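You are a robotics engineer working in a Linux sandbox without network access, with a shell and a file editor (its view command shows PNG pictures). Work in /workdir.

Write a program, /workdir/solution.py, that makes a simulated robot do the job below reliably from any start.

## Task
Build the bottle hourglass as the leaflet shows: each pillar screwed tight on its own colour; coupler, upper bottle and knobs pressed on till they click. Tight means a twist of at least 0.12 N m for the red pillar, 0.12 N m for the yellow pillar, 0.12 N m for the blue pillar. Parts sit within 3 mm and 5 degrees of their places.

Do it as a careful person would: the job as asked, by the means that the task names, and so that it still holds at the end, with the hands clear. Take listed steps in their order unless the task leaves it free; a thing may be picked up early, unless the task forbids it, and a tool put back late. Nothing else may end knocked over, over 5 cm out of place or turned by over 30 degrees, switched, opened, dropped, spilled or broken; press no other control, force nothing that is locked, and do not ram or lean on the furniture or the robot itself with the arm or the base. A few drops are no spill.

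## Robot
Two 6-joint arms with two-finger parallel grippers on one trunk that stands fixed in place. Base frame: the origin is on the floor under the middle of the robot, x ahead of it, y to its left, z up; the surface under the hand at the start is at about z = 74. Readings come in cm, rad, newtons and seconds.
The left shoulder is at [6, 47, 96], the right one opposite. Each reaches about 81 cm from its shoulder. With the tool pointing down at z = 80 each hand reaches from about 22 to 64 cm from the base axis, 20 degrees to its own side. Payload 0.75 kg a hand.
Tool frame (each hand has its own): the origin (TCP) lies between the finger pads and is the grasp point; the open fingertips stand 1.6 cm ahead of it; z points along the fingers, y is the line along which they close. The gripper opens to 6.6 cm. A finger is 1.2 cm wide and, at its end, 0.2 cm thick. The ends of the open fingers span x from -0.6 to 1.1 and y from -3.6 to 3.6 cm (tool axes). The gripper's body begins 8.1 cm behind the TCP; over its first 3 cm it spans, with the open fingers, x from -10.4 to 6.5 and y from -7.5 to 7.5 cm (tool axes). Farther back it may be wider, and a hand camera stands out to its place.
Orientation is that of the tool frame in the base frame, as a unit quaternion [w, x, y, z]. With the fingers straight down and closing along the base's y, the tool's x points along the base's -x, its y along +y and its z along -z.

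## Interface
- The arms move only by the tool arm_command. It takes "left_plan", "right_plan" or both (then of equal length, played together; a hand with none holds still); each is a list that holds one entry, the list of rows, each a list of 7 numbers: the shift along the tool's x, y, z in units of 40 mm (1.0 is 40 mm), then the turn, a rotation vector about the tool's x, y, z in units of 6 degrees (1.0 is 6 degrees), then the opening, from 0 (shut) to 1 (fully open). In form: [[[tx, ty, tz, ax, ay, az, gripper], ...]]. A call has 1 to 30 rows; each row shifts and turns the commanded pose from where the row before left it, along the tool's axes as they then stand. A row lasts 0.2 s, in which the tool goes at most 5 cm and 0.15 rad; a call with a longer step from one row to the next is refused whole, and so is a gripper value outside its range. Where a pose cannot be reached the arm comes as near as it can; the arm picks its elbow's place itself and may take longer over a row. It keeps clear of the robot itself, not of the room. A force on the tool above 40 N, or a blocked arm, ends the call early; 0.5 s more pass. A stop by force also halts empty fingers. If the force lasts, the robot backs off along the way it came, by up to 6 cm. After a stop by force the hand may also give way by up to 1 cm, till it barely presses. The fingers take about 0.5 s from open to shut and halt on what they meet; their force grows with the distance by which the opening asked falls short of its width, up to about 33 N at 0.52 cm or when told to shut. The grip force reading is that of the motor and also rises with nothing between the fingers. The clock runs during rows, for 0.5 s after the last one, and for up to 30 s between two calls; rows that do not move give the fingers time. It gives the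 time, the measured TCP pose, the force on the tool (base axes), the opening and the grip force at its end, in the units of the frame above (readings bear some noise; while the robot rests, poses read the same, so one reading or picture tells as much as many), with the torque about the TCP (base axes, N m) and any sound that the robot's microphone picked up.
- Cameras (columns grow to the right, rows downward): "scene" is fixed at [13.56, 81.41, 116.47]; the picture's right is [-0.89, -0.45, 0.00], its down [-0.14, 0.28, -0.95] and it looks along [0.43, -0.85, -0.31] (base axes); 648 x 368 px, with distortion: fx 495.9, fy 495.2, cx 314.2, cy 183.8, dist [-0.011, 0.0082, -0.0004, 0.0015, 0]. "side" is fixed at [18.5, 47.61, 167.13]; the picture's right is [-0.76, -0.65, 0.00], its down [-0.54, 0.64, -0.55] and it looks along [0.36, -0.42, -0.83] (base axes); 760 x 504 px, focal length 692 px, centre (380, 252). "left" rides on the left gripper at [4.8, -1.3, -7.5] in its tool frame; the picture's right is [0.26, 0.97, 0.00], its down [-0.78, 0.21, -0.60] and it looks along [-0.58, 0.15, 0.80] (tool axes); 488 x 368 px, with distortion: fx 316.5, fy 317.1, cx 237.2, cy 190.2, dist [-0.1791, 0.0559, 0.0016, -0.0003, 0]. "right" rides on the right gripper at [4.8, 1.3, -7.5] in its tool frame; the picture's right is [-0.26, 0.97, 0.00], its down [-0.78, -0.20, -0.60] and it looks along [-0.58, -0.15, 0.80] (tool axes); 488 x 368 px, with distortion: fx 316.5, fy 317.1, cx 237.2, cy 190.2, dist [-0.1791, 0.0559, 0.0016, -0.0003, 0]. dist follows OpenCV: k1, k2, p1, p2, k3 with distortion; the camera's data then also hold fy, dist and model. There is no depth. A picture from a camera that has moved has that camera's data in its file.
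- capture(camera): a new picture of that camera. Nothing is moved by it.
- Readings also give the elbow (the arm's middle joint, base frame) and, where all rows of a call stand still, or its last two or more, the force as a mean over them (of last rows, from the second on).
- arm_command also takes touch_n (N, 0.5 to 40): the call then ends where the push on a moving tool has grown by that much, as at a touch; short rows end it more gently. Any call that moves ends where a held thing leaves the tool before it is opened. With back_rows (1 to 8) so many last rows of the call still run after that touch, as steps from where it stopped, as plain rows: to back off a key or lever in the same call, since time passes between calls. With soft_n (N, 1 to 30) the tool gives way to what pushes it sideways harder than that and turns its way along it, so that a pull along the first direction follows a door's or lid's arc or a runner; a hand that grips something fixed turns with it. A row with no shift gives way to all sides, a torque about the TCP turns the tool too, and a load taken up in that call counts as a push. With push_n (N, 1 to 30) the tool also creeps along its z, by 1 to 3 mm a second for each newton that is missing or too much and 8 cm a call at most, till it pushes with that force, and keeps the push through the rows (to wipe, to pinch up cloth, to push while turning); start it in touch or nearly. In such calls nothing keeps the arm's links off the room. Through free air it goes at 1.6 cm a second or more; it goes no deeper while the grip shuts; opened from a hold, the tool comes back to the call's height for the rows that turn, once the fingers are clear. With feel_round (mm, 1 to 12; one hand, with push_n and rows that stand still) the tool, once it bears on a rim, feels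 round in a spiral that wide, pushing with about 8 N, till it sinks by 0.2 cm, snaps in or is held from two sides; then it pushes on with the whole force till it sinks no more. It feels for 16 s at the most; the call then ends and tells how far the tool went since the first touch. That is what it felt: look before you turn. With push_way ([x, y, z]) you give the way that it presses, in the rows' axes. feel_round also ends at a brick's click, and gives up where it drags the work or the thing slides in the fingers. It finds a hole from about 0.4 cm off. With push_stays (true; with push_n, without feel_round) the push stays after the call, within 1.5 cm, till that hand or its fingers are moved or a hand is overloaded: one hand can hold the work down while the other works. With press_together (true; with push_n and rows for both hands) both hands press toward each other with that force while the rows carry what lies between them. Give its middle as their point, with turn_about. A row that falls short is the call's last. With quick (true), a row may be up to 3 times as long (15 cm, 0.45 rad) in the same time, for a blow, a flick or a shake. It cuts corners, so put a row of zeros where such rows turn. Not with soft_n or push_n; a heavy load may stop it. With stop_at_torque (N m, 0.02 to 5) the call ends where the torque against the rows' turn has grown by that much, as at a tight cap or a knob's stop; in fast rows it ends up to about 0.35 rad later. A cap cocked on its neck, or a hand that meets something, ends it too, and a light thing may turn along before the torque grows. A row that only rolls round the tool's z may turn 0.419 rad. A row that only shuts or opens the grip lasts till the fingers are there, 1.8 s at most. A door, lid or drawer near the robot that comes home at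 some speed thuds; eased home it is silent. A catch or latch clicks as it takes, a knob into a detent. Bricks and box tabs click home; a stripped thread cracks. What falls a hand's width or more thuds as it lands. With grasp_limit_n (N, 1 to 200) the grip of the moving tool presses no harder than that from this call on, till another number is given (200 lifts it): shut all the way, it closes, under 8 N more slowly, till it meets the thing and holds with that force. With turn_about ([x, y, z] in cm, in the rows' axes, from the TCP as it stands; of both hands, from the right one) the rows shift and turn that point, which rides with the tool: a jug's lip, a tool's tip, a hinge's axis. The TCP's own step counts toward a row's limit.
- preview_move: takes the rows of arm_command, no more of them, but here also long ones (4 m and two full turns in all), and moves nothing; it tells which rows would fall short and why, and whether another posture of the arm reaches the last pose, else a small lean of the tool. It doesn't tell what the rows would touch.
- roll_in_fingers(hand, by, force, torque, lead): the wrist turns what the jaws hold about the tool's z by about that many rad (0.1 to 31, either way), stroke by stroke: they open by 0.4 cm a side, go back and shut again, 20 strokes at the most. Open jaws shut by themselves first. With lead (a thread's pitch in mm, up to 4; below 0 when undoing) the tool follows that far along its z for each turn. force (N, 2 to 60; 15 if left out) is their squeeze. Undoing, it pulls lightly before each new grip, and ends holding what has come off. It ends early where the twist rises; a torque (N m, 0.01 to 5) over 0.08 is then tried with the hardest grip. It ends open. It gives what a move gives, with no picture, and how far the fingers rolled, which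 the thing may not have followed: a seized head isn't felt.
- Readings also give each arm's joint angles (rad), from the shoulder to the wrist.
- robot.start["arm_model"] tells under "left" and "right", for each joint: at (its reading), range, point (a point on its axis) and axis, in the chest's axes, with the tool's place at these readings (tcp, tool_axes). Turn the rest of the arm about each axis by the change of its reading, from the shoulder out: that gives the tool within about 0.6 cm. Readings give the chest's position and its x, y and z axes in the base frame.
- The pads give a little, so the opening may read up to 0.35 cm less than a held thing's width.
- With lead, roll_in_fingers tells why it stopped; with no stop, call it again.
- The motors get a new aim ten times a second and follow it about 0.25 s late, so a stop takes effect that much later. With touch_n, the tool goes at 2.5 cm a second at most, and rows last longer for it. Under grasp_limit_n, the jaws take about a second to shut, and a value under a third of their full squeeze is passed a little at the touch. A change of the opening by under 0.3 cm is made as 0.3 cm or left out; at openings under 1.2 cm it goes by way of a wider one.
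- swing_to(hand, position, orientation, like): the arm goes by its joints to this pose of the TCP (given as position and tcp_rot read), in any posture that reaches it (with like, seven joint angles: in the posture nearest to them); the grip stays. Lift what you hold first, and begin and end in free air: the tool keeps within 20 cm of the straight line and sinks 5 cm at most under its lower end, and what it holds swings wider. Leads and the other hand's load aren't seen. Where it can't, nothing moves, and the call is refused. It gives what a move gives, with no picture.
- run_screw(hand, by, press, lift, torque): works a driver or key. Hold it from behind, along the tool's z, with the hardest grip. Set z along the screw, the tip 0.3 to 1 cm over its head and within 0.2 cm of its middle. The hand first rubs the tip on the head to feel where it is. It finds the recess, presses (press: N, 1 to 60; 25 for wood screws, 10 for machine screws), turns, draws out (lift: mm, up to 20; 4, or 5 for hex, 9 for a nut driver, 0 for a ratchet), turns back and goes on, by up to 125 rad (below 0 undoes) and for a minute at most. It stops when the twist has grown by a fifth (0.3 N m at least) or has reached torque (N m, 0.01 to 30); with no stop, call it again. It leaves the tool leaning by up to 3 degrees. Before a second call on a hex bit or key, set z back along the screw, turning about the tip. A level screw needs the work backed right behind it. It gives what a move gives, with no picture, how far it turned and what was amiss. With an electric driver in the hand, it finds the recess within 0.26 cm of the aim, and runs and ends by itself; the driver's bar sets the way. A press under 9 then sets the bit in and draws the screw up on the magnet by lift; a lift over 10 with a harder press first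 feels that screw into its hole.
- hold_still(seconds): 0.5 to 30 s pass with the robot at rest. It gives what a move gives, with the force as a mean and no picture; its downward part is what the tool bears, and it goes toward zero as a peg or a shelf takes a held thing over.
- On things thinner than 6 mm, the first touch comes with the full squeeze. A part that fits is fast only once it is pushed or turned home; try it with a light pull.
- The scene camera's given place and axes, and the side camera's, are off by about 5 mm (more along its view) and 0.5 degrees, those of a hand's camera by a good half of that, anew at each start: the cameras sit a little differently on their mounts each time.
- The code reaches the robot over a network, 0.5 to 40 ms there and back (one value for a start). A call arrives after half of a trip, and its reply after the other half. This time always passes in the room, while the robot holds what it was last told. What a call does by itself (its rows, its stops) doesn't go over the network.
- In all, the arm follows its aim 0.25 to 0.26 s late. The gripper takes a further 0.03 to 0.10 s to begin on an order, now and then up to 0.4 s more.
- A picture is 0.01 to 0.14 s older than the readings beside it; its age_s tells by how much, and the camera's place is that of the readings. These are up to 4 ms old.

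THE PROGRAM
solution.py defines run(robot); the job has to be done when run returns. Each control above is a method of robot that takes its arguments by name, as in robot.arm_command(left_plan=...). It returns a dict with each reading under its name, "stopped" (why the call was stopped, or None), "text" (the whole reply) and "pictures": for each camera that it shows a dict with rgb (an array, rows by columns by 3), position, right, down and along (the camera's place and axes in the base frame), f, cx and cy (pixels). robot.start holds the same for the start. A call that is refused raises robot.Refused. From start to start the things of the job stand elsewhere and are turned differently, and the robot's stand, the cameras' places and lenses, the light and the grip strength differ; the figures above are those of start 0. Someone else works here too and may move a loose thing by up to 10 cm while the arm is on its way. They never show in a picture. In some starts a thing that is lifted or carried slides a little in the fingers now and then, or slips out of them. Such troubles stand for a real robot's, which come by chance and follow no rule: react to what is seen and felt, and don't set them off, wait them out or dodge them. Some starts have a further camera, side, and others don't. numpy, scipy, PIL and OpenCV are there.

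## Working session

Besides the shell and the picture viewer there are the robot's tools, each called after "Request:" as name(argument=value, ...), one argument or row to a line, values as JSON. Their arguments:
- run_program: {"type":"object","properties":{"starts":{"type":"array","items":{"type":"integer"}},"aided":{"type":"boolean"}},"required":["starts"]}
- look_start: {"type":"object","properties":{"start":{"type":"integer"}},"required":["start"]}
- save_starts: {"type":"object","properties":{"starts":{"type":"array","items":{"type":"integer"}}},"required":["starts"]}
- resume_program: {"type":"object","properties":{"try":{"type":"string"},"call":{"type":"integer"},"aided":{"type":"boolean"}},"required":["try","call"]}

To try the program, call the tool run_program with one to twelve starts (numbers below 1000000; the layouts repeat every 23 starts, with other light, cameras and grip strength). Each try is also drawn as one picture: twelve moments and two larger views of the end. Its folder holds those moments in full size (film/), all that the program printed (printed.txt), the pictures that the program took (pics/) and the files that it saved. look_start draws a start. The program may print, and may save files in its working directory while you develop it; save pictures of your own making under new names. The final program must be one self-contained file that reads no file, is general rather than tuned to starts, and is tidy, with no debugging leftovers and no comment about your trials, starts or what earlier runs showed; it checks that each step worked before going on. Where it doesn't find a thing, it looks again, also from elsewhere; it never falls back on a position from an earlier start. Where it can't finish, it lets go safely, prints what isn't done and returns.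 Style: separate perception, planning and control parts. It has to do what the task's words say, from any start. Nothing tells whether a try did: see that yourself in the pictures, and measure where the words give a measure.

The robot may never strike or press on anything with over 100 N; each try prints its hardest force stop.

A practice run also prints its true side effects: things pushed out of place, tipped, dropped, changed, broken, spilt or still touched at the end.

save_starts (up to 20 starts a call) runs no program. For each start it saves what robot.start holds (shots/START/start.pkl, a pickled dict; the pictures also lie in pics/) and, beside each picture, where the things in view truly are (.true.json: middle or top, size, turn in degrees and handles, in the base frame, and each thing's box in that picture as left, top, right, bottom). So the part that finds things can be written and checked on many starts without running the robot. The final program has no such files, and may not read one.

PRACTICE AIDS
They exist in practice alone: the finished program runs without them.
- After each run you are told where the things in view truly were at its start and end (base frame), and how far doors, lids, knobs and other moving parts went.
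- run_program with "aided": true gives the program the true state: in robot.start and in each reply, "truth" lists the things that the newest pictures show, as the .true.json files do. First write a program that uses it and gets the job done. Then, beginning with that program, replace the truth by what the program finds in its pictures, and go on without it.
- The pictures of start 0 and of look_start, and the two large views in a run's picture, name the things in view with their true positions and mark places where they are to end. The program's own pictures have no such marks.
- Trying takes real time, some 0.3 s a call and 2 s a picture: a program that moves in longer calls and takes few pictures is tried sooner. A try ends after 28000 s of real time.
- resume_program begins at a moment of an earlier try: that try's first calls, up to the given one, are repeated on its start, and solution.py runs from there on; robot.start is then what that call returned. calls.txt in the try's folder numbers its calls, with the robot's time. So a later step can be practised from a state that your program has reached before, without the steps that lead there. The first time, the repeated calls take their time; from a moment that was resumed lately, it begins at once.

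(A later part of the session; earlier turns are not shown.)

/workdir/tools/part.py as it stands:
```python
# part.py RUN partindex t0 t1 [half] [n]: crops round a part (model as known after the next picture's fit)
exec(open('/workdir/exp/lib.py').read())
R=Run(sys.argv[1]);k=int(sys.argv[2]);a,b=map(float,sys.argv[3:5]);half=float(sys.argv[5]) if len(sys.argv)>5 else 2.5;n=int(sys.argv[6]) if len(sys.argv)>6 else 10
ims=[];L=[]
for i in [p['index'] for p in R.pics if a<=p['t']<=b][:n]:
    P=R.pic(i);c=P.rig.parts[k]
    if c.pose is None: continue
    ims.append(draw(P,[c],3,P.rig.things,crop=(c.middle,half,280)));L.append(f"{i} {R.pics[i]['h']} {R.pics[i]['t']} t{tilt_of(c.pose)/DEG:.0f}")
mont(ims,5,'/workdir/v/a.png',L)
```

```bash
cd /workdir; cat src/75_steps.py
```

```text
# ======================================================================================
# The steps of the leaflet
# ======================================================================================

# Readings of the wrist, N m; up to 0.1 of them is its own friction.
SEATED_TWIST, TIGHT_TWIST = 0.17, 0.23


def look_round(rig):
    """Calibrates both arms on the foot and finds the trays and the parts.

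    The first hand looks again after the second, since the arms only agree if the foot has stood still.
    """
    rig.calibration, rig.trays = Calibration([hand.arm for hand in rig.hands]), []
    for hand in rig.hands:
        if hand.pose[2, 3] < 106:
            hand.move(shifted(hand.pose, (107 - hand.pose[2, 3]) * UP))
    for hand, views in ((rig.left, HIGH_VIEWS), (rig.right, HIGH_VIEWS), (rig.left, HIGH_VIEWS[1::-1])):
        rig.park(hand.other)
        if calibrate(rig, hand, views, 24) < len(views) // 2:
            find_frame(rig, hand)
            raise Setback("the foot was not where it was looked for")
    if not rig.calibration.agrees():
        raise Setback("the foot has been moved")
    for hand in rig.hands:
        survey(rig, hand)
    rig.unseen = []


def slide_foot(rig, hand):
    """Slides the foot by its middle hole along its path."""
    way = way_onto(rig.space(hand, alone=True), rig.foot, rig.foot, [0], (74, 68, 62, 56, 50))
    rig.open(hand, 0)
    rig.travel(hand, way[-1], way)
    before = rig.foot.pose
    if share_found(sight_frame(rig, hand)[0]) < 0.45:
        raise Setback("the foot is no longer where it was")
    hand.go_in(way, rig.foot.pose @ inverse(before))
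    if share_found(sight_frame(rig, hand)[0]) < UNSURE:
        raise Setback("the foot is no longer where it was")
    hole, path = transform(rig.foot.pose, UP * FOOT.height), foot_path(rig.foot, rig.things, rig.left.arm.shoulder)
    entry = shifted(hand.pose, hole - transform(hand.pose, FINGERTIPS))
    for offset in at_height(np.vstack([np.zeros(2), circle(0.2, 4)]), 0):
        hand.land(shifted(entry, offset), FINGERTIPS, 0.8)
        start = hand.pose
        say('hole', offset, transform(start, FINGERTIPS) - hole)
        if transform(start, FINGERTIPS)[2] < hole[2] - 0.2:
            break
    else:
        raise Setback("the fingertips missed the hole in the foot")
    swivels = [about_z(heading([*spot, 0] - hand.arm.shoulder) - heading(hole - hand.arm.shoulder)) for spot in path]
    poses = [shifted(turned_about(start, hole, swivel), [*spot - hole[:2], 0]) for spot, swivel in zip(path, swivels)]
    hand.way_out = [poses[-1], shifted(poses[-1], 4 * UP)]
    hand.move(*poses[3:], poses[-1], pace=0.6, force=5 * unit([*path[-1] - path[0], 0]) - 7 * UP)
    say('slid', transform(hand.pose, FINGERTIPS) - [*path[-1], hole[2]])
    hand.relax()
    rig.move_frame(shifted(rig.foot.pose, (transform(hand.pose, FINGERTIPS) - hole) * [1, 1, 0]))


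def place_foot(rig):
    """Brings the foot to where the hands can work over it, and calibrates both arms there."""
    for _ in range(7):
        if np.linalg.norm(foot_path(rig.foot, rig.things, rig.left.arm.shoulder)[-1] - rig.foot.pose[:2, 3]) < 2:
            break
        hand = min(rig.hands, key=lambda hand: (hand.held is not None, np.linalg.norm(hand.arm.shoulder - rig.foot.middle)))
        try:
            slide_foot(rig, hand)
        except Setback as setback:
            print("Sliding the foot:", setback)
            say('SETBACK', setback)
        back_off(rig)
        find_frame(rig, hand)
    if len(rig.frame) == 1:
        for hand in rig.hands:
            calibrate(rig, hand, LOW_VIEWS, 16)


def release(hand, opening, way_out):
    hand.held = None
    hand.grip(opening)
    hand.way_out = hand.poses_at(way_out)
    hand.withdraw()


def set_down(rig, hand, poses):
    """Rests the held part at the first of some poses that the hand can give it."""
    part, space, grip = hand.held, rig.space(hand, alone=True), Grip(inverse(hand.hold), hand.width, hand.width + 1.2)
    stance = next(filter(None, (resting_stance(space, part, pose, grip) for pose in poses)), None)
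    if stance is None:
        raise NoWay(f"there is no place for the {part.name}")
    rig.travel(hand, stance.loaded[-1], stance.loaded + stance.empty)
    hand.go_in(stance.loaded)
    hand.move(shifted(hand.way_out[0], -0.15 * UP), pace=0.5, force=-UP)
    hand.relax()
    release(hand, grip.opening, stance.empty)


def put_away(rig, hand):
    """Frees a hand; where the fingers would meet the table first, the part is let go from just over it."""
    if hand.held is not None:
        poses = list(resting_places(rig.space(hand, alone=True), hand.held))
        set_down(rig, hand, [shifted(pose, rise * UP) for rise in (0, 0.4, 1.2) for pose in poses])


def take(rig, hand, part, transfer):
    """Grips a loose part and lifts it into free air."""
    stance, grip = transfer.stance, transfer.grip
    rig.open(hand, transfer.opening)
    rig.travel(hand, stance.empty[-1], stance.empty + stance.loaded)
    motion = sight_part(rig, hand, part)
    hand.go_in(stance.empty, motion)
    motion = sight_part(rig, hand, part) @ motion
    around = hand.poses_at([stance.q], motion)[0]
    hand.home_in(around, 0.1)
    if np.linalg.norm((hand.pose - around)[:3, 3]) > 0.4:
        raise Setback(f"something keeps the fingers from the {part.name}")
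    hand.grip(0)
    say('took', part.name, hand.width, grip.width, round(np.arcsin(-grip.pose[2, 2]) / DEG), stance.merit)
    if not max(grip.width - 0.5, 0.3 * grip.width) < hand.width < grip.width + 0.6:
        hand.grip(transfer.opening)
        raise Setback(f"the fingers missed the {part.name}")
    hand.held, hand.hold, hand.gripped, hand.attempts = part, inverse(grip.pose), hand.width, 0
    hand.way_out = hand.poses_at(stance.loaded, motion)
    hand.withdraw()


def drag(rig, hand, part, way, shift):
    """Drags a collar along, with a corner of the shut fingertips in its hole."""
    rig.open(hand, 0)
    rig.travel(hand, way[-1], way)
    hand.go_in(way, sight_part(rig, hand, part))
    sight_part(rig, hand, part)
    entry = shifted(hand.pose, transform(part.pose, part.shape.height * UP) - transform(hand.pose, FINGER_CORNER))
    hand.land(entry, FINGER_CORNER, 0.35)
    end = shifted(hand.pose, shift)
    hand.way_out = [shifted(pose, shift) for pose in [hand.pose, *hand.way_out]]
    hand.move(end, pace=0.4, force=2 * unit(shift) - 4 * UP)
    say('dragged', shift, (hand.pose - end)[:3, 3], (hand.pose - entry)[:3, 3])
    part.pose = shifted(part.pose, shift)
    hand.relax()
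    hand.withdraw()


def pick(rig, hand, part):
    """Takes a part that has been found so that it can be seated; one that lies badly is first moved."""
    for count in range(4):
        space = rig.space(hand, [part], alone=True)
        transfer = plan_transfer(space, part, rig.foot)
        hemmed_in = part.shape is COLLAR and (transfer is None or count == 0 and rig.setbacks % 3 == 2)
        dragging = hemmed_in and plan_dragging(space, part, rig.foot)
        if dragging:
            drag(rig, hand, part, *dragging)
        else:
            transfer = transfer or plan_transfer(space, part, rig.foot, GRAZING)
            if transfer is None:
                break
            take(rig, hand, part, transfer)
            if transfer.rest is None:
                return
            set_down(rig, hand, [transfer.rest])
        search(rig, hand, part)
    raise Setback(f"the {part.name} cannot be taken as it lies")


def target_of(rig, part):
    """The part's seat, over its base as that truly stands."""
    if part.base is rig.foot or part.shape is YOKE:
        return rig.foot.pose @ part.seat
    return part.base.pose @ inverse(part.base.seat) @ part.seat


def bring(rig, hand, part):
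    """Carries the held part to just over its seat; gives the stance there."""
    for _ in range(4):
        grip, space = Grip(inverse(hand.hold), hand.width, part.grips[0].opening), rig.space(hand, alone=True)
        stance = seating_stance(space, part, grip, rig.foot) or seating_stance(space, part, grip, rig.foot, GRAZING)
        if stance is None:
            put_away(rig, hand)
            raise Setback(f"the {part.name} cannot be seated as it is held")
        rig.travel(hand, stance.loaded[-1], stance.loaded + stance.empty)
        frame = sight_load(rig, hand)
        if len(frame.support) > 40 and share_found(frame) < UNSURE:
            find_frame(rig, hand.other)
            if len(rig.frame) <= 4:
                place_foot(rig)
            continue
        planned = hand.arm.true_pose(stance.q)
        motion = onto(planned @ hand.hold, shifted(rig.foot.pose @ part.seat, part.drop * UP), part.shape)
        say('bring', difference(motion @ planned, planned))
        if still_fits(rig.space(hand, alone=True), stance.loaded, motion, hand.width):
            hand.way_out = hand.poses_at(stance.loaded, motion)
            over = hand.way_out[0][2, 3] + part.depth - part.drop + HOVER - 0.1
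            hand.move(*[pose for pose in hand.way_out[::-1] if pose[2, 3] > over], pace=0.8)
            return stance
    raise Setback(f"the {part.name} was not brought to its seat")


def line_up(rig, hand, part, postures):
    """Measures the held part against its seat and turns it true, hovering."""
    bases = [part.base] * (part.base is not rig.foot)
    for _ in range(3):
        guesses = sight_frame(rig, hand, watch(rig, hand, postures), bases)
        postures.reverse()
        if min(share_found(guesses[0]), share_found(guesses[-1])) < UNSURE:
            raise Setback(f"the {part.name} is not seen over its seat")
        if bases and part.base is rig.frame[-1] and len(guesses[1].support) > 100 and share_found(guesses[1]) < 0.3:
            raise Setback(f"the {rig.frame.pop().name} has left its seat")
        motion = onto(part.pose, shifted(target_of(rig, part), (part.depth + HOVER) * UP), part.shape)
        if np.linalg.norm(turn_vector(motion[:3, :3])) < (0.12 if part.shape is KNOB else 0.06):
            return
        hand.move(motion @ hand.pose, pace=0.5)


def enter(rig, hand, part, postures):
    """Lowers the held part till it has begun to go on; where it rests on a rim, it is lined up and set down anew.

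    It is aimed a little short, since on a rim it slides ahead as the wrist gives.
    """
    for scatter in (0, 0.04, 0.07):
        line_up(rig, hand, part, postures)
        entry = onto(part.pose, shifted(target_of(rig, part), part.depth * UP), part.shape) @ hand.pose
        mouth, offset = hand.hold[:3, 3], (CHANCE.normal(0, scatter, 3) - 0.07 * hand.pose[:3, 2]) * [1, 1, 0]
        hand.land(shifted(entry, offset), mouth, 0.45)
        miss = transform(hand.pose, mouth) - transform(entry, mouth)
        say('enter', offset, miss)
        if -0.25 < miss[2] < 0.3:
            hand.work_in(shifted(entry, offset - 0.4 * UP), mouth, 3, 0.5)
            say('stir', transform(hand.pose, mouth) - transform(entry, mouth), hand.force)
        if transform(hand.pose, mouth)[2] < transform(entry, mouth)[2] - 0.25:
            return
        hand.goal = hand.q
        hand.move(shifted(hand.pose, HOVER * UP), pace=0.5)
    raise Setback(f"the {part.name} does not go onto its seat")


def press(hand, home, point, most, clicks):
    """Pushes down at a pose, harder and harder, till a click is heard or a part without one is there; tells whether."""
    aim, hand.heard = home, ""
    for force in np.arange(2, most + 1, 3):
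        if force < 6:
            hand.work_in(aim, point, force, 0.3)
        else:
            hand.push(aim, force)
        miss = (hand.pose - home)[:3, 3]
        done, sliding = hand.clicked if clicks else miss[2] < 0.15, miss[2] < -0.7
        if done or sliding or force + 3 > most: say('press', force, miss, hand.force, hand.width, hand.heard)
        if done or sliding:
            break
        aim = shifted(aim, -0.7 * miss * [1, 1, 0])
        aim = shifted(home, np.clip((aim - home)[:3, 3], -0.5, 0.5))
    hand.relax()
    return done


def true_up(rig, hand, part):
    """Sets the held top of the stack of bottles upright over the middle of the foot."""
    for _ in range(2):
        guesses = sight_frame(rig, hand, [hand.other.shoot()])
        seat = rig.foot.pose @ part.seat
        motion = onto(part.pose, shifted(seat, (part.pose - seat)[2, 3] * UP), part.shape)
        shift = np.linalg.norm(transform(motion, part.middle) - part.middle)
        say('true_up', transform(motion, part.middle) - part.middle, turn_vector(motion[:3, :3]))
        if min(map(share_found, guesses)) < UNSURE or shift < 0.15 and tilt_of(motion) < 2.5 * DEG:
            return
        hand.work_in(motion @ hand.pose, hand.hold[:3, 3], 2, 0.2)
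        hand.relax()


def sits(rig, hand, part, postures, leeway=0.25):
    """Whether a part is seen to sit at its seat; in doubt the other hand looks from elsewhere too."""
    pictures = []
    for q in postures or [hand.other.q]:
        part.pose = rig.foot.pose @ part.seat
        pictures += watch(rig, hand, [q])
        guess = sight_frame(rig, hand, pictures, [part])[1]
        off = inverse(rig.foot.pose @ part.seat) @ part.pose
        say('seated', part.name, share_found(guess), off[:3, 3], tilt_of(off) / DEG)
        if share_found(guess) > 0.42 and np.linalg.norm(off[:2, 3]) < 0.3 and off[2, 3] < leeway and tilt_of(off) < 4 * DEG:
            return True
    return False


def mount(rig, part):
    """Takes a part to its seat, presses it home, lets go and checks that it sits; a poor hold is given up."""
    hand = rig.hand_for(part)
    if hand.held is not part or hand.attempts >= 3:
        put_away(rig, hand)
        search(rig, hand, part)
        if np.linalg.norm((part.pose - rig.foot.pose @ part.seat)[:3, 3]) < 0.8 and sits(rig, hand, part, []):
            rig.frame.append(part)
            return
        pick(rig, hand, part)
    hand.attempts += 1
    stance = bring(rig, hand, part)
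    postures = plan_watching(rig, hand, part)
    enter(rig, hand, part, postures)
    home = onto(part.pose, shifted(target_of(rig, part), part.drop * UP), part.shape) @ hand.pose
    with contextlib.suppress(Setback):
        if press(hand, home, hand.hold[:3, 3], part.force, part.clicks) and part.shape in (COUPLER, EMPTY_BOTTLE, UPPER_CUP):
            true_up(rig, hand, part)
    if part.clicks and hand.clicked:
        rig.frame.append(part)
        rig.loose.discard(part)
    elif part.clicks and part.shape is not KNOB:
        raise Setback(f"the {part.name} does not click")
    release(hand, part.grips[0].opening, stance.empty)
    seen = sits(rig, hand, part, postures, 0.6 if part.clicks else 0.25)
    if part not in rig.frame:
        if not seen:
            raise Setback(f"the {part.name} does not sit")
        rig.frame.append(part)
    elif not seen:
        part.pose = rig.foot.pose @ part.seat


def press_on(rig, part):
    """Makes a knob click that has slid in the fingers instead, with the fingertips on its top."""
    hand, opening = rig.hand_for(part), 0.6
    way = way_onto(rig.space(hand, alone=True), part, rig.foot, [0], (85, 75, 65, 55), opening)
    rig.open(hand, opening)
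    rig.travel(hand, way[-1], way)
    before = rig.foot.pose
    sight_frame(rig, hand)
    hand.go_in(way, rig.foot.pose @ inverse(before))
    if sits(rig, hand, part, plan_watching(rig, hand, part), 0.6):
        top = shifted(hand.pose, transform(part.pose, part.shape.height * UP) - transform(hand.pose, FINGERTIPS))
        hand.land(top, FINGERTIPS, 0.15)
        if press(hand, top, FINGERTIPS, FIRM_PUSH, True):
            rig.loose.remove(part)
        say('top', hand.clicked)
        hand.move(hand.way_out[0], pace=0.5)
    hand.withdraw()
    if part in rig.loose:
        raise Setback(f"the {rig.frame.pop().name} does not click")
    part.pose = rig.foot.pose @ part.seat


def twist_stroke(rig, hand, pillar, chunks, limit, squeeze):
    """Takes the knurl anew and turns it clockwise, chunk by chunk, up to a twist; gives the greatest twist felt.

    The chunks are short, since a knurl that slips for long rolls out of the pads, and one that is held off the
    wrist's axis drags the foot about.
    """
    sight_part(rig, hand, pillar)
    hand.home_in(make_pose(transform(pillar.pose, KNURL), hand.arm.true_pose(hand.goal)[:3, :3]), 0.12)
    hand.grip(0, squeeze)
    start, width, peak = hand.pose[:3, 3], hand.width, 0.0
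    if abs(width - 2.05) > 0.35:
        raise Setback("the fingers missed the knurl")
    for chunk in chunks:
        hand.roll(chunk)
        peak = max(peak, hand.twist)
        say('twist', hand.twist, hand.width, hand.pose[:3, 3] - start, round(hand.aim[5] - hand.q[5], 4))
        if peak > limit or hand.width < width - 0.15 or np.linalg.norm(hand.pose[:3, 3] - start) > 0.5:
            break
    hand.grip(3.6)
    return peak


def screw_in(rig, hand, pillar):
    """Turns a pillar till it comes up hard, then slowly on till it is tight; tells whether it is."""
    for _ in range(10):
        hand.roll_to(-2.8)
        if twist_stroke(rig, hand, pillar, [(0.4, 0.2, 0.1)] * 8, SEATED_TWIST, 22) > SEATED_TWIST:
            hand.roll_to(-0.4)
            if twist_stroke(rig, hand, pillar, [(0.08, 0.07)] * 5, TIGHT_TWIST + 0.09, 25) > TIGHT_TWIST:
                return True
    return False


def tighten(rig, pillar):
    """Screws a pillar in from above, stroke by stroke, while the other hand holds the foot down."""
    hand, holder = rig.left, rig.right
    way = way_to_knurl(rig.space(hand, alone=True), pillar)
    swept = [body for roll in np.linspace(-2.8, 2.8, 8) for body in hand.arm.bodies(way[0] + np.eye(6)[5] * roll, 3.6)]
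    room = Space(holder.arm, rig.space(holder, alone=True).bodies + swept + hand.arm.bodies(way[-1], 3.6))
    descent = way_onto(room, rig.foot, rig.foot, (2.5, 4, 5), (30, 36, 27))
    rig.open(holder, 0)
    rig.travel(holder, descent[-1], descent)
    before = rig.foot.pose
    if share_found(sight_frame(rig, holder)[0]) < UNSURE:
        find_frame(rig, holder)
        raise Setback("the foot is no longer where it was")
    holder.go_in(descent, rig.foot.pose @ inverse(before))
    holder.move(shifted(holder.pose, -0.9 * UP), pace=0.5, force=-19 * UP)
    say('holder', holder.force, transform(inverse(rig.foot.pose) @ holder.pose, FINGERTIPS))
    rig.move_frame(before)
    rig.open(hand, 3.6)
    rig.travel(hand, way[-1], first=False)
    hand.go_in(way, sight_part(rig, hand, pillar))
    tight = screw_in(rig, hand, pillar)
    if tight:
        pillar.seat = make_pose([*pillar.seat[:2, 3], TIGHT_PILLAR])
        rig.loose.remove(pillar)
    pillar.pose = rig.foot.pose @ pillar.seat
    hand.roll_to(0)
    hand.withdraw()
    holder.move(holder.way_out[0], pace=0.5)
    sight_frame(rig, holder, [hand.shoot()])
    holder.withdraw()
    rig.park(holder)
    if not tight:
        raise Setback(f"the {pillar.name} does not get tight")


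def back_off(rig):
    """Brings both hands into free air; fingers that hold something fixed let go first."""
    for hand in rig.hands:
        for _ in range(3):
            try:
                if hand.held is None and hand.width > hand.opening + 0.3:
                    hand.grip(hand.width + 1.0)
                hand.withdraw()
                break
            except Setback as setback:
                print("Backing off:", setback)
                hand.way_out = [hand.pose, hand.pose @ make_pose([0, 0, -3])]
        hand.way_out = []


def persist(rig, step, *arguments, tries=8):
    """Does a step; after a setback the hands back off and it is begun anew."""
    for rig.setbacks in range(tries):
        try:
            return step(rig, *arguments)
        except Setback as setback:
            print("Setback:", setback)
            say('RETRY', setback)
            back_off(rig)
            if rig.setbacks == tries - 1:
                raise


def fit_up_to(rig, last):
    """Mounts and tightens whatever is not done yet, up to a part."""
    for part in rig.parts[:rig.parts.index(last) + 1]:
        if part not in rig.frame:
            mount(rig, part)
        if part in rig.loose:
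            (press_on if part.clicks else tighten)(rig, part)


def clear_hands(rig):
    for hand in rig.hands:
        put_away(rig, hand)
        rig.park(hand)
```

```bash
cd /workdir; cat tools/says.py; python tools/says.py '061_start937' | grep -v -E 'twist|enter|stir' | tail -60 | cut -c1-200
```

```text
import sys,pickle,glob,re
pat=sys.argv[2] if len(sys.argv)>2 else ''
g=sys.argv[1] if len(sys.argv)>1 and sys.argv[1]!='-' else sorted(glob.glob('/workdir/runs/*'))[-1].split('/')[-1][:3]+'*'
for d in sorted(glob.glob('/workdir/runs/'+g)):
    print('==',d.split('/')[-1]);f=open(d+'/log.pkl','rb');k=-1
    C=[l.split() for l in open(d+'/calls.txt')];C=[(int(c[0]),float(c[1])) for c in C if c and c[0].isdigit()]
    while True:
        try: e=pickle.load(f)
        except EOFError: break
        if e['kind']=='pic': k=e['index']
        x=e['text'] if e['kind']=='say' else '# %s (call %d, pic %d)'%(e['tag'],max([n for n,t in C if t<=e['t']+0.4],default=0),k) if e['kind']=='state' else None
        if x and re.search(pat,x) and not re.match(r'twist 0\.(0|1[0-3]|1 )',x): print('%4.0f'%e['t'],re.sub(r'(\.\d\d)\d+',r'\1',re.sub(r' +',' ',x.replace('array','').replace('np.float64','')))[:450])
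1185 press 2.0 [-0.03 -0.05 0. ] [-1.7 5.5 -0.6] 2.08 
1189 sight [(746, 0.76), (364, 0.8)]
1189 seated yoke 0.79 [-0.05 0.05 -0.01] 0.14
1189 TRUTH yoke [] []
1189 # mounted yoke (call 882, pic 197)
1199 neighbours [('tray f', 1084, 0.7, ([0.08, 0.09, 0.02]))]
1214 took collar on the red pillar 1.85 1.8 70 0.35
1221 sight [(651, 0.78), (120, 0.68)]
1221 bring [-0.05 0.03 0.06 -0.02 -0.01 -0. ]
1228 sight [(1689, 0.77), (238, 0.7), (233, 0.59)]
1233 land [0.13 0.02 0. ] 0.16
1237 land [0.02 0.04 0. ] 0.08
1240 press 2.0 [-0.08 0.06 0.1 ] [-1.6 1.8 -4.7] 1.85 
1244 sight [(1321, 0.76), (137, 0.62)]
1244 seated collar on the red pillar 0.61 [-0.01 0.03 -0. ] 2.26
1244 TRUTH collar on the red pillar [] []
1244 # mounted collar on the red pillar (call 922, pic 207)
1255 neighbours [('tray f', 936, 0.79, ([-0.09, -0.09, -0. ])), ('collar', 147, 0.78, ([-0.19, 0.04, -0. ]))]
1267 took collar on the yellow pillar 1.89 1.8 70 0.17
1276 sight [(85, 0.77), (124, 0.67)]
1276 bring [-0.03 -0.16 0.02 -0.02 -0.01 -0. ]
1288 sight [(956, 0.78), (173, 0.78), (228, 0.61)]
1293 land [0.04 0.07 0. ] 0.14
1297 press 2.0 [-0.13 0.1 -0.37] [-3.1 4.5 -0.2] 1.83 
1302 sight [(687, 0.75), (144, 0.55)]
1302 seated collar on the yellow pillar 0.55 [-0.05 0.13 0. ] 2.23
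1302 TRUTH collar on the yellow pillar [] []
1302 # mounted collar on the yellow pillar (call 963, pic 217)
1312 neighbours [('tray f', 833, 0.86, ([-0.01, -0.04, 0.01])), ('knob o', 86, 0.02, ([-0.33, -0.05, -0. ]))]
1325 took collar on the blue pillar 1.85 1.8 70 0.16
1329 sight [(351, 0.76), (132, 0.63)]
1329 bring [ 0.08 -0.35 -0.07 -0.02 0.01 -0. ]
1344 sight [(1286, 0.74), (214, 0.78), (233, 0.6)]
1350 land [ 0.05 -0.06 0. ] 0.15
1353 press 2.0 [ 0.06 0.06 -0.29] [ 1.7 -1.6 3.4] 1.85 
1357 sight [(953, 0.72), (144, 0.61)]
1357 seated collar on the blue pillar 0.61 [ 0.01 -0.03 0.05] 1.25
1357 TRUTH collar on the blue pillar [] []
1357 # mounted collar on the blue pillar (call 1002, pic 227)
1394 neighbours [('tray f', 806, 0.76, ([-0.11, 0.05, 0.04]))]
1394 RETRY the knob on the red pillar cannot be taken as it lies
1422 neighbours [('tray f', 702, 0.72, ([-0.1 , -0.01, 0.01]))]
1422 RETRY the knob on the red pillar cannot be taken as it lies
1450 neighbours [('tray f', 700, 0.8, ([0.09, 0.04, 0.02]))]
1450 RETRY the knob on the red pillar cannot be taken as it lies
1487 neighbours [('tray f', 653, 0.67, ([-0.13, -0.05, 0.01]))]
1487 RETRY the knob on the red pillar cannot be taken as it lies
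1515 neighbours [('tray f', 784, 0.68, ([ 0.03, -0.04, 0.01]))]
1515 RETRY the knob on the red pillar cannot be taken as it lies
1550 neighbours [('tray f', 970, 0.79, ([0.05, 0.1 , 0.03]))]
1550 RETRY the knob on the red pillar cannot be taken as it lies
1580 neighbours [('tray f', 940, 0.78, ([-0.02, -0.01, 0.03]))]
1580 RETRY the knob on the red pillar cannot be taken as it lies
1612 neighbours [('tray f', 820, 0.75, ([ 0.03, -0.02, 0.02]))]
1612 RETRY the knob on the red pillar cannot be taken as it lies
1612 EXC ", line 2609, in persist / return step(rig, *arguments) / File "solution.py", line 2622, in fit_up_to / mount(rig, part) / ~~~~~^^^^^^^^^^^ / File "solution.py", line 2476, in mount / pick(ri
1612 cpu 265.61
1612 # end (call 1137, pic 273)
1612 cpu 265.61
1612 # end (call 1137, pic 273)
```

```bash
cd /workdir; cat src/50_planning.py src/55_parts.py
```

```text
# ======================================================================================
# Planning
# ======================================================================================

# The least gap between a hand and other things: as a rule, and as a last resort.
ROOMY, GRAZING = 0.08, -0.15
CHANCE = np.random.default_rng(0)


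@dataclass
class Load:
    """What a hand has between its fingers: their opening, and a shape with its pose in the tool frame."""

    opening: float
    shape: object = None
    pose: np.ndarray = None
    lean: float = np.pi

    def upright(self, tool):
        return self.shape is None or tilt_of(tool @ self.pose) <= self.lean


class Space:
    """The room that one arm has among obstacles. The cage between the pillars is no free air, but it may be entered.

    The merits of stances in it are scattered by `whim`, so that a plan that has failed is not made again and again.
    """

    FAR, SAFE, FREE = 3.0, 2.2, 1.5
    FOREARM = np.outer(np.arange(4, 32, 3), UP)
    LEVERS = np.array([40, 40, 30, 10, 15, 8])

    def __init__(self, arm, obstacles, whim=0.0):
        self.arm, self.bodies, self.whim = arm, list(obstacles), whim
        self.obstacles = [(body.shape, inverse(body.pose)) for body in obstacles]
        corners = [transform(body.pose, body.shape.points) for body in obstacles]
        self.low = np.array([c.min(0) for c in corners]) - self.FAR
        self.high = np.array([c.max(0) for c in corners]) + self.FAR

    def solid(self):
        return Space(self.arm, [body for body in self.bodies if body.shape is not CAGE])

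    def gaps(self, postures, load, table=True):
        """The least distance to the obstacles and the table at each posture, up to FAR."""
        cloud, padding = self.arm.gripper.cloud(load.opening)
        if load.shape is not None:
            cloud = np.vstack([cloud, transform(load.pose, load.shape.points)])
        padding = np.r_[padding, np.zeros(len(cloud) - len(padding)), np.full(len(self.FOREARM), 4.5)]
        links = [self.arm.links(q) for q in postures]
        points = np.array([np.vstack([transform(tool, cloud), transform(forearm, self.FOREARM)])
                           for _, forearm, tool in links], np.float32)
        gaps = np.minimum((points[..., 2] - padding).min(1) - TABLE * table, self.FAR)
        lows, highs = points.min(1) - 2, points.max(1) + 2
        for (shape, into), low, high in zip(self.obstacles, self.low, self.high):
            near = np.flatnonzero(np.all((highs > low) & (lows < high), axis=1))
            if len(near):
                within = np.all(np.abs(points[near] - (low + high) / 2) < (high - low) / 2 + padding[:, None], axis=2)
                rows, columns = np.nonzero(within)
                distances = shape.distance(transform(into, points[near[rows], columns])) - padding[columns]
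                np.minimum.at(gaps, near[rows], distances)
        return gaps

    def in_free_air(self, q, load):
        """Whether a hand is well clear of all things, with nothing but its load between its fingers."""
        return self.gaps([q], load)[0] >= self.FREE and self.gaps([q], Load(0.3))[0] >= 1.0

    def way_out(self, q, load, lift=0.0, ways=()):
        """The roomiest way from a tight spot into free air: up by `lift`, then along a line or two.

        It gives the least gap on the way and the postures, from q on.
        """
        pose = self.arm.true_pose(q)
        lifted = shifted(pose, lift * UP)
        rise = self.arm.line(q, [lifted]) if lift else []
        if rise is None:
            return -np.inf, []
        rise = [q] + rise
        start, back = self.solid.gaps(rise, Load(load.opening)).min(), -pose[:3, 2]
        flat = unit(back * [1, 1, 0] + 0.05 * UP)
        choices = [[19 * way] for way in (back, unit(back + UP), flat, *ways)]
        best = -np.inf, -np.inf, []
        for shifts in choices + [[26 * UP], [0.7 * flat + UP, 0.7 * flat + 26 * UP]]:
            traced = self.arm.trace(rise[-1], [shifted(lifted, shift) for shift in shifts], 1.2)
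            line, gaps, count = [], np.zeros(0), 0
            while not count and gaps.min(initial=np.inf) > max(best[0] - 0.1, 0):
                more = [p for p in itertools.islice(traced, 4) if p is not None]
                if not more:
                    break
                line, gaps = line + more, np.r_[gaps, self.solid.gaps(more, load)]
                count = next((k + 1 for k in range(max(len(line) - len(more), 1), len(line))
                              if gaps[k] >= self.FREE and self.in_free_air(line[k], load)), 0)
            if count:
                least = min(start, gaps[:count].min())
                merit = min(least, 1.0) + 0.1 * min(gaps[:count].min(), 1.0) - 0.008 * count
                if merit > best[0]:
                    best = merit, least, rise + line[:count]
        return best[1:]

    def swing_path(self, start, end):
        return list(np.linspace(start, end, int(np.abs(end - start) @ self.LEVERS / 2.5) + 2))

    def detours(self, q):
        """Postures like q, drawn up and back."""
        pose = self.arm.read_pose(q)
        inward = unit((self.arm.shoulder - pose[:3, 3]) * [1, 1, 0])
        found = [q]
        for up, back in list(itertools.product((0, 5, 12, 22), (0, 7, 17)))[1:]:
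            via = np.r_[self.arm.nearest_reading(shifted(pose, up * UP + back * inward), q)[:3], q[3:]]
            via[4] -= (via[1:3] - q[1:3]).sum() * np.cos(q[3])
            if np.any(via != q) and self.arm.allows(via):
                found.append(via)
        return found

    def stopovers(self, start, end, load):
        """Raised postures in free air, scattered between two others."""
        low, high = np.minimum(start, end) - 0.3, np.maximum(start, end) + 0.3
        low[[1, 2, 4]], high[[1, 2, 4]] = (-0.4, 1.0, min(low[4], -0.3)), (0.5, 2.2, max(high[4], 0.8))
        found = [q for q in np.random.default_rng(0).uniform(low, high, (400, 6))
                 if self.arm.allows(q) and load.upright(self.arm.true_pose(q))][:60]
        return [q for q, gap in zip(found, self.gaps(found, load)) if gap >= self.FAR][:30] if found else []

    def route(self, start, end, load):
        """The postures to swing through from start to end, or None."""
        ends = [(self.arm.true_pose(q)[:3, 3], gap) for q, gap in zip((start, end), self.gaps([start, end], load))]
        stops = [end] + self.detours(start) + self.detours(end)[1:]

        @functools.cache
        def clear(i, j):
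            path = self.swing_path(stops[i], stops[j])
            poses = np.array([self.arm.true_pose(q) for q in path])
            needed = np.minimum(self.SAFE, np.min([min(gap, self.FREE) - 0.3 + 0.15 * np.linalg.norm(
                poses[:, :3, 3] - place, axis=1) for place, gap in ends], axis=0))
            return (all(map(load.upright, poses)) and np.all(self.gaps(path[::4], load) >= needed[::4])
                    and np.all(self.gaps(path, load) >= needed))

        for _ in range(2):
            lengths = np.abs(np.array(stops)[:, None] - stops) @ self.LEVERS + 15
            for _ in range(250):
                towards, chain = dijkstra(lengths, indices=0, return_predecessors=True)[1], [1]
                while chain[-1] > 0:
                    chain.append(towards[chain[-1]])
                if chain[-1] < 0:
                    break
                legs = [tuple(sorted(leg)) for leg in zip(chain, chain[1:])]
                blocked = next((leg for leg in legs[:1] + legs[::-1] if not clear(*leg)), None)
                if blocked is None:
                    return [stops[k] for k in chain[1:]]
                lengths[blocked] = lengths[blocked[::-1]] = 0
            stops += self.stopovers(start, end, load)
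        return None


@dataclass
class Grip:
    """A way to hold a part: the tool's pose in the part's frame, the width there and the opening to come with."""

    pose: np.ndarray
    width: float
    opening: float
    drawback: float = 0.0


def grips(spot, pitches, width, opening, depth=0.0, azimuth=0.0, across=0.35, drawback=0.0):
    """Grips on a spot of a part, `depth` ahead of the TCP and `across` along its x; the first pitch is liked best."""
    return [Grip(make_pose(spot, leaning(azimuth, pitch * DEG)) @ make_pose([-across, 0, -depth]),
                 width, opening, drawback + 0.004 * abs(pitch - pitches[0])) for pitch in pitches]


@dataclass
class Stance:
    """A posture at a part, with the ways between it and free air, each starting at that posture."""

    merit: float
    q: np.ndarray
    loaded: list
    empty: list


def best_stance(space, shape, pose, grip, lift, opening, ways=(), least=ROOMY):
    """Finds the best turn round a part's axis at which to take it from a pose or leave it there."""
    held = Load(grip.width, shape if grip.width else None, inverse(grip.pose))
    turns = np.arange(shape.symmetry) * 2 * np.pi / shape.symmetry
    postures = [q for angle in turns for q in space.arm.postures(pose @ make_pose(rotation=about_z(angle)) @ grip.pose)
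                if abs(q[3]) < 2.4]
    if not postures:
        return None
    gaps = np.minimum(space.solid.gaps(postures, Load(opening)), space.solid.gaps(postures, Load(grip.width)))
    strains = [space.arm.strain(q) for q in postures] + space.whim * CHANCE.random(len(postures))
    merits = np.minimum(gaps, 1.0) - strains
    around = Space(space.arm, space.bodies + [Body("part", shape, pose)])
    best = None
    for k in [k for k in np.argsort(-merits) if gaps[k] > least][:6]:
        if best and best.merit > merits[k] - 0.05:
            break
        loaded_gap, loaded = space.way_out(postures[k], held, lift, ways)
        empty_gap, empty = around.way_out(postures[k], Load(opening), 0, ways)
        gap = min(loaded_gap, gaps[k], empty_gap + 0.7)
        merit = min(gap, 1.0) - strains[k]
        if min(loaded_gap, empty_gap + 0.15) > least and (best is None or merit > best.merit):
            best = Stance(merit, postures[k], loaded, empty)
    return best


def view_postures(arm, target, distance, swerve, elevation, roll, dodge=9 * DEG):
    """The postures from which the camera looks at a target, swerved from the shoulder's line to it.

    The target lies by `dodge` off the middle of the picture, on the side away from the fingers.
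    """
    along = about_z(heading(target - arm.shoulder) + swerve * DEG) @ about_y(elevation * DEG)[:, 0]
    down = unit(UP - along * along[2])
    axes = np.c_[np.cross(down, along), down, along] @ about_z((roll - 15 * arm.side) * DEG) @ turn([-dodge, 0, 0])
    postures = arm.postures(make_pose(target - distance * along, axes) @ inverse(arm.true_mount()))
    return [q for q in postures if abs(q[3]) < 2.2 and abs(q[5]) < 2.7]


def nearest_view(space, target, least_distance, swerve, elevation, roll, load):
    """The posture in free air that has such a view from the least distance, or None."""
    postures = [q for distance in least_distance * 1.09 ** np.arange(11)
                for q in view_postures(space.arm, target, distance, swerve, elevation, roll)]
    return next((q for q in postures if space.gaps([q], load)[0] > space.SAFE + 0.2), None)


HOVER = 0.6
FIRM_PUSH = 29
TIGHT_PILLAR = 1.45
FINGERTIPS, FINGER_CORNER = np.array([0.35, 0, 1.5]), np.array([0.85, 0, 1.47])
KNURL = 17 * UP


@dataclass(eq=False)
class Part(Body):
    """A part of the leaflet: its seat in the foot's frame, the side whose hand fits it, and how it does so.

    `grips` serve for fitting it and `handles` for only moving it. The part goes onto its base by `depth`, under
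    a push of `force`, and slides the last `drop` by its own weight; carried, it may tilt by `lean`.
    """

    seat: np.ndarray = None
    base: Body = None
    side: int = LEFT
    grips: list = None
    handles: list = None
    depth: float = 0.0
    force: float = 8.0
    clicks: bool = False
    lean: float = np.pi
    drop: float = 0.0


def handles(height, width, depth):
    """Grips round a turned part at a height, from all directions."""
    return grips([0, 0, height], (0, 20, -20, 40, -40, 52, -52, 62, -62, 72, -72, 85, -85), width, min(width + 1.4, 6.6), depth)


def leaflet(foot):
    """The parts in the order in which they go on the foot."""
    parts = []

    def add(name, shape, height, base, side, holds, spare_holds, depth, spot=(0, 0), **push):
        parts.append(Part(name, shape, None, make_pose([*spot, height]), base, side, holds, spare_holds, depth, **push))
        return parts[-1]

    steep, posts = (60, 50, 70, 40, 80), list(zip(PILLAR_COLOURS, PILLAR_SPOTS))
    holds = (grips([0, 0, 10.3], (25, 15, 35, 45), 1.3, 3.4, 0.2)
             + grips([0, 0, 10.3], (25, 12, 38), 1.3, 3.4, 0.95, drawback=0.4))
    pillars = [add(f"{colour} pillar", PILLARS[colour], 1.75, foot, LEFT, holds, handles(10.3, 1.3, 0.95), 0.45, spot)
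               for colour, spot in posts]
    holds = [grip for y in (2.45, -2.45) for grip in grips([0.15, y, 2.47], (29.5, 28), 0.4, 1.3, 0.6)]
    cup = add("lower cup", LOWER_CUP, 1.28, foot, RIGHT, holds, handles(1.55, 5.25, 1.1), 0.9)
    holds = grips([0, 0, 8.1], (20, 10, 30), 1.7, 2.6, 0.3)
    sand = add("sand bottle", SAND_BOTTLE, 2.64, cup, RIGHT, holds, handles(3.6, 4.2, 0.6), 1.0, lean=0.5)
    holds = [grip for pitch, height in ((18, 2.3), (20, 2.55), (23, 2.45), (26, 2.3), (30, 2.1))
             for grip in grips([0, 0, height], [pitch], 2.6, 3.3, 1.15, drawback=0.05 * (pitch - 18))]
    coupler = add("coupler", COUPLER, 10.24, sand, RIGHT, holds, handles(1.5, 2.6, 0.9) + handles(2.2, 2.6, 0.9), 1.4,
                  force=FIRM_PUSH, clicks=True)
    holds = grips([0, 0, 7.9], steep, 4.2, 5.2, 0.6)
    empty = add("empty bottle", EMPTY_BOTTLE, 11.84, coupler, RIGHT, holds, handles(5.4, 4.2, 0.6), 1.4, force=FIRM_PUSH, clicks=True)
    holds = grips([0, 0, 1.82], steep, 1.2, 2.6, 1.25)
    lid = add("upper cup", UPPER_CUP, 19.84, empty, RIGHT, holds, handles(0.72, 5.25, 1.25), 1.0)
    holds = [grip for way in (0, np.pi) for grip in grips([2.9, 0, 0.5], (65, 55, 75, 45, 85), 2.1, 3.6, 1.25, way)]
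    add("yoke", YOKE, 21.34, lid, LEFT, holds, holds, 2.8)
    holds = (grips([0, 0, 0.35], (70, 60, 80, 50), 1.8, 3.2, 1.44, across=0.6)
             + grips([0, 0, 0.42], (55, 48, 42, 65), 1.8, 2.6, 1.44, across=0.78, drawback=0.3))
    for (colour, spot), pillar in zip(posts, pillars):
        add(f"collar on the {colour} pillar", COLLAR, 22.34, pillar, LEFT, holds, holds, 1.8, spot, drop=0.4)
    holds = (grips([0, 0, 1.1], (65, 55, 75, 45, 35, 25, 15, 5), 2.0, 3.4, 1.05)
             + grips([0, 0, 1.05], (60, 50, 42, 70), 2.0, 2.9, 1.25, across=0.65, drawback=0.3))
    for (colour, spot), pillar in zip(posts, pillars):
        add(f"knob on the {colour} pillar", KNOB, 23.14, pillar, LEFT, holds, handles(1.05, 2.0, 1.15), 1.0, spot,
            force=FIRM_PUSH, clicks=True)
    return parts


@dataclass
class Transfer:
    """The grip, stance and opening for taking a part, and where to rest it if it cannot go to its seat at once."""

    merit: float
    grip: Grip
    stance: Stance
    opening: float
    rest: np.ndarray = None


def gaps_of_frame(foot):
    """The level ways out between the pillars."""
    return [foot.pose[:3, :3] @ level((60 + 120 * k) * DEG) for k in range(3)]


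def seating_stance(space, part, grip, foot, least=ROOMY):
    return best_stance(space, part.shape, shifted(foot.pose @ part.seat, part.drop * UP), grip,
                       part.depth - part.drop + HOVER, grip.opening, gaps_of_frame(foot), least)


def still_fits(space, way, motion, opening):
    """Whether a way out, moved a little, can still be gone and leaves the hand about as much room as before."""
    arm, fingers = space.arm, Load(opening)
    poses = [motion @ arm.true_pose(q) for q in way]
    change = difference(poses[0], arm.true_pose(way[0]))
    if np.linalg.norm(change[:3]) > 0.8 or np.linalg.norm(change[3:]) > 0.12 or arm.line(way[-1], poses[::-1], 0.3) is None:
        return False
    moved = [arm.nearest_posture(pose, q, 0.3) for pose, q in zip(poses, way)]
    return np.all(space.solid.gaps(moved, fingers) > np.minimum(space.solid.gaps(way, fingers), 0.8) - 0.25)


def takings(space, part, pose, holds, foot, least):
    """The ways to take a part from a pose by each of some grips, with the fingers wide open where there is room."""
    on_frame = np.linalg.norm((pose - foot.pose)[:2, 3]) < FOOT.radius
    lift = part.depth + HOVER if on_frame else 3.5 if part.shape.height > 12 else 2.0
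    for grip in holds:
        found = []
        for opening in (min(max(grip.opening, grip.width + 1.9), 6.6), grip.opening):
            stance = best_stance(space, part.shape, pose, grip, lift, opening, gaps_of_frame(foot) * int(on_frame), least)
            if stance is not None:
                found.append(Transfer(0.5 * stance.merit - grip.drawback + 0.1 * (opening - grip.opening), grip, stance, opening))
                if stance.merit > 0.5:
                    break
        if found:
            yield max(found, key=lambda transfer: transfer.merit)


def transfers(space, part, pose, foot, least=ROOMY):
    """The ways to take a part from a pose straight to its seat."""
    for transfer in takings(space, part, pose, part.grips, foot, least):
        seating = seating_stance(space, part, transfer.grip, foot)
        if seating is not None:
            transfer.merit += seating.merit
            yield transfer


def room_at(space, spots):
    """The distance from spots to the nearest thing that is no floor."""
    return np.min([shape.distance(transform(into, spots)) for body, (shape, into) in zip(space.bodies, space.obstacles)
                   if body.name != "tray floor"], axis=0)


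def resting_places(space, part):
    """Poses in which a part can rest at a handy, free spot: standing, then tilted as it is, then lying."""
    spots = np.array(list(itertools.product(range(32, 61), part.side * np.arange(8, 43), [TRAY_FLOOR + 0.3])))
    room = room_at(space, spots) - max(part.shape.radius, part.shape.height / 2)
    merits = np.minimum(room, 5) - 0.15 * np.abs(np.linalg.norm((spots - space.arm.shoulder)[:, :2], axis=1) - 44)
    standing = [np.eye(3)] * (part.shape not in PILLARS.values())
    tilts = [tilt_of(part.pose)] * int(part.shape is KNOB and tilt_of(part.pose) > 1) or [np.pi / 2]
    lying = [about_z(k * np.pi / 4) @ about_y(tilt) for tilt in tilts for k in range(8) if part.shape is not YOKE]
    for _ in range(2):
        spot = spots[np.argmax(merits)]
        merits[np.linalg.norm(spots - spot, axis=1) < 7] = -np.inf
        for rotation in standing + lying:
            yield resting(part.shape, rotation, spot, floor_under(spot, space.bodies))


def resting_stance(space, part, pose, grip):
    return best_stance(space, part.shape, pose, grip, 2.0, min(grip.width + 1.2, 6.6))


def plan_transfer(space, part, foot, least=ROOMY):
    """The best way to take a part from where it lies to its seat or, failing that, to a better rest; or None."""
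    direct = max(transfers(space, part, part.pose, foot, least), key=lambda transfer: transfer.merit, default=None)
    if direct is not None:
        return direct
    moves = sorted(takings(space, part, part.pose, part.handles, foot, least), key=lambda transfer: -transfer.merit)
    halfway = None
    for pose in resting_places(space, part) if moves else []:
        move = next((move for move in moves if resting_stance(space, part, pose, move.grip)), None)
        if move is not None and any(transfers(space, part, pose, foot)):
            return replace(move, rest=pose)
        if move is not None and halfway is None and tilt_of(pose) < tilt_of(part.pose) - 1:
            halfway = replace(move, rest=pose)
    return halfway


def way_onto(space, body, foot, radii, pitches, opening=0):
    """The postures from fingertips just over the top of a body, at one of some radii, out into free air."""
    speck, best = tube(0.1, 0, 0.1, "wood"), (-np.inf, None)
    for rank, (radius, pitch) in enumerate(itertools.product(radii, pitches)):
        grip = grips([-radius, 0, 0.9 + body.shape.height], [pitch], 0, 0, FINGERTIPS[2])[0]
        stance = best[0] < 0.3 - 0.05 * rank and best_stance(space, speck, body.pose, grip, 0, opening, gaps_of_frame(foot))
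        if stance and stance.merit - 0.05 * rank > best[0]:
            best = stance.merit - 0.05 * rank, stance.empty if opening else stance.loaded
    if best[1] is None:
        raise NoWay(f"the {space.arm.name} hand cannot reach the top of the {body.name}")
    return best[1]


def plan_dragging(space, part, foot):
    """The way onto a part that is hemmed in and a free shift after which it can be taken, or None."""
    shifts = at_height(np.vstack([circle(2.5, 12), circle(5, 12)]), 0)
    room = room_at(space, part.middle + np.linspace(0, 1, 11)[:, None, None] * shifts)
    free = room.min(0) > np.minimum(room[0], part.shape.radius + 0.5) - 0.05
    shifts = shifts[free][np.argsort(0.2 * np.linalg.norm(shifts, axis=1)[free] - room[-1, free])]
    for pitch in (62, 52, 44, 38):
        with contextlib.suppress(NoWay):
            way = way_onto(space, part, foot, [0], [pitch])
            low = shifted(space.arm.true_pose(way[0]), -0.7 * UP)
            for shift in shifts:
                line = space.arm.line(way[0], [low, shifted(low, shift)])
                if line and space.gaps(line, Load(0)).min() > GRAZING and any(transfers(space, part, shifted(part.pose, shift), foot)):
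                    return way, shift
    return None


def way_to_knurl(space, pillar):
    """The postures from upright fingers at both sides of a pillar's knurl out into free air."""
    knurl = transform(pillar.pose, KNURL)
    inward = unit((space.arm.shoulder - knurl) * [1, 1, 0])
    q = space.arm.nearest_posture(make_pose(knurl, leaning(heading(-inward), np.pi / 2)), np.zeros(6))
    way = [] if q is None else space.way_out(q, Load(3.6), 0, [unit(inward + rise * UP) for rise in (0, 0.6, 1.5)])[1]
    if not way:
        raise NoWay(f"the {pillar.name} is out of reach from above")
    return way


def onto(pose, target, shape):
    """The least motion that takes a shape from a pose to one that looks the same as the target."""
    rotation = aligning(pose[:3, 2], target[:3, 2])
    if isinstance(shape, Plate):
        twist = heading((target[:3, :3].T @ rotation @ pose[:3, :3])[:, 0])
        rotation = turn(-target[:3, 2] * wrapped(twist, 2 * np.pi / shape.symmetry)) @ rotation
    middle = transform(pose, shape.middle)
    return make_pose(transform(target, shape.middle) - rotation @ middle, rotation)


def watching_postures(space, points, occluders, load, elevations):
    """Two postures from which a camera sees some points well, from different sides."""
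    views, target = [], points.mean(0)
    for swerve, elevation in itertools.product(range(-60, 61, 20), elevations):
        q = nearest_view(space, target, 12, swerve, elevation, 0, load)
        if q is not None:
            eye = (space.arm.true_pose(q) @ space.arm.true_mount())[:3, 3]
            seen = 1 - hidden(points, eye, occluders, 0.2).mean()
            views.append(((seen + 0.05) ** 2 / np.linalg.norm(eye - target) * np.cos(elevation * DEG), heading(eye - target), q))
    pair = max(itertools.combinations(views, 2), default=views,
               key=lambda ab: ab[0][0] * ab[1][0] * (abs(np.sin(ab[0][1] - ab[1][1])) + 0.05))
    return [q for _, _, q in sorted(pair, key=lambda view: view[0])]


def foot_path(foot, things, shoulder):
    """Where to slide the foot's middle, step by step, so that a hand can stand upright over each pillar."""
    cells = np.stack(np.meshgrid(np.arange(27, 64, 0.5), np.arange(-20, 20, 0.5), indexing="ij"), axis=-1)
    points = np.vstack([transform(body.pose, body.shape.points)[:, :2] for body in things if body is not foot])
    room = KDTree(points).query(cells)[0] - FOOT.radius
    pillars = transform(foot.pose, at_height(PILLAR_SPOTS, 0))[:, :2] - foot.pose[:2, 3]
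    reach = np.linalg.norm(cells[..., None, :] + pillars - shoulder[:2], axis=-1).max(-1)
    costs = 0.3 * (np.maximum(reach - 53, 0) ** 2 + np.maximum(4 - room, 0) ** 2 + np.maximum(32 - cells[..., 0], 0) ** 2
                   + 0.2 * np.maximum(cells[..., 1] - 4, 0) ** 2)
    tolls, ends = 0.01 + 0.003 * np.maximum(4 - room, 0) ** 3, costs
    for _ in range(150):
        costs = np.minimum(ends, tolls + np.minimum(minimum_filter(costs, footprint=[[0, 1, 0], [1, 0, 1], [0, 1, 0]]),
                                                    minimum_filter(costs, 3) + 0.4 * tolls))
    path = [np.unravel_index(np.linalg.norm(cells - foot.pose[:2, 3], axis=-1).argmin(), costs.shape)]
    while costs[path[-1]] < ends[path[-1]]:
        around = itertools.product(*[range(max(k - 1, 0), min(k + 2, n)) for k, n in zip(path[-1], costs.shape)])
        path.append(min(around, key=lambda cell: costs[cell]))
    return uniform_filter1d(np.array([cells[cell] for cell in path]), 7, axis=0, mode="nearest")
```

```bash
cd /workdir; python tools/says.py '061_start937' | grep -v -E 'twist|enter|stir' | awk '$1>1060 && $1<1190' | cut -c1-200; python tools/part.py 061_start937 8 1080 1150 8 12 2>&1 | tail -3
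```

```text
1068 sight [(295, 0.72), (208, 0.74)]
1068 bring [ 0.04 0.03 -0.16 -0.01 0.01 -0. ]
1080 sight [(1240, 0.77), (574, 0.72), (456, 0.78)]
1085 land [0.04 0. 0. ] 0.34
1089 press 2.0 [ 0.15 -0.02 0.1 ] [ -8.1 -14.3 -0.8] 1.26 
1090 sight [(1160, 0.71), (333, 0.78)]
1090 true_up [-0.29 -0.06 0. ] [-0.01 -0.01 -0. ]
1094 sight [(1131, 0.69), (333, 0.78)]
1094 true_up [-0.19 -0.12 0. ] [-0.01 0. 0. ]
1102 sight [(915, 0.77), (360, 0.84)]
1102 seated upper cup 0.83 [-0.09 0.01 0.05] 0.81
1102 TRUTH upper cup [] []
1102 # mounted upper cup (call 811, pic 177)
1111 neighbours [('tray f', 655, 0.6, ([ 0.18, 0.13, -0. ]))]
1121 took yoke 2.13 2.1 65 0.95
1129 SETBACK the yoke slipped out of the fingers
1129 RETRY the yoke slipped out of the fingers
1146 neighbours [('tray f', 1018, 0.72, ([-0.24, -0.03, 0.06])), ('collar', 47, 0.87, ([-0.09, 0.01, -0. ]))]
1157 took yoke 2.08 2.1 65 0.49
1165 sight [(352, 0.78), (130, 0.77)]
1165 bring [-0.3 0.09 -0.01 -0. -0.01 -0. ]
1175 sight [(1229, 0.74), (275, 0.77), (522, 0.84)]
1180 land [-0.03 -0.01 0. ] 0.20
1185 press 2.0 [-0.03 -0.05 0. ] [-1.7 5.5 -0.6] 2.08 
1189 sight [(746, 0.76), (364, 0.8)]
1189 seated yoke 0.79 [-0.05 0.05 -0.01] 0.14
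1189 TRUTH yoke [] []
1189 # mounted yoke (call 882, pic 197)
```

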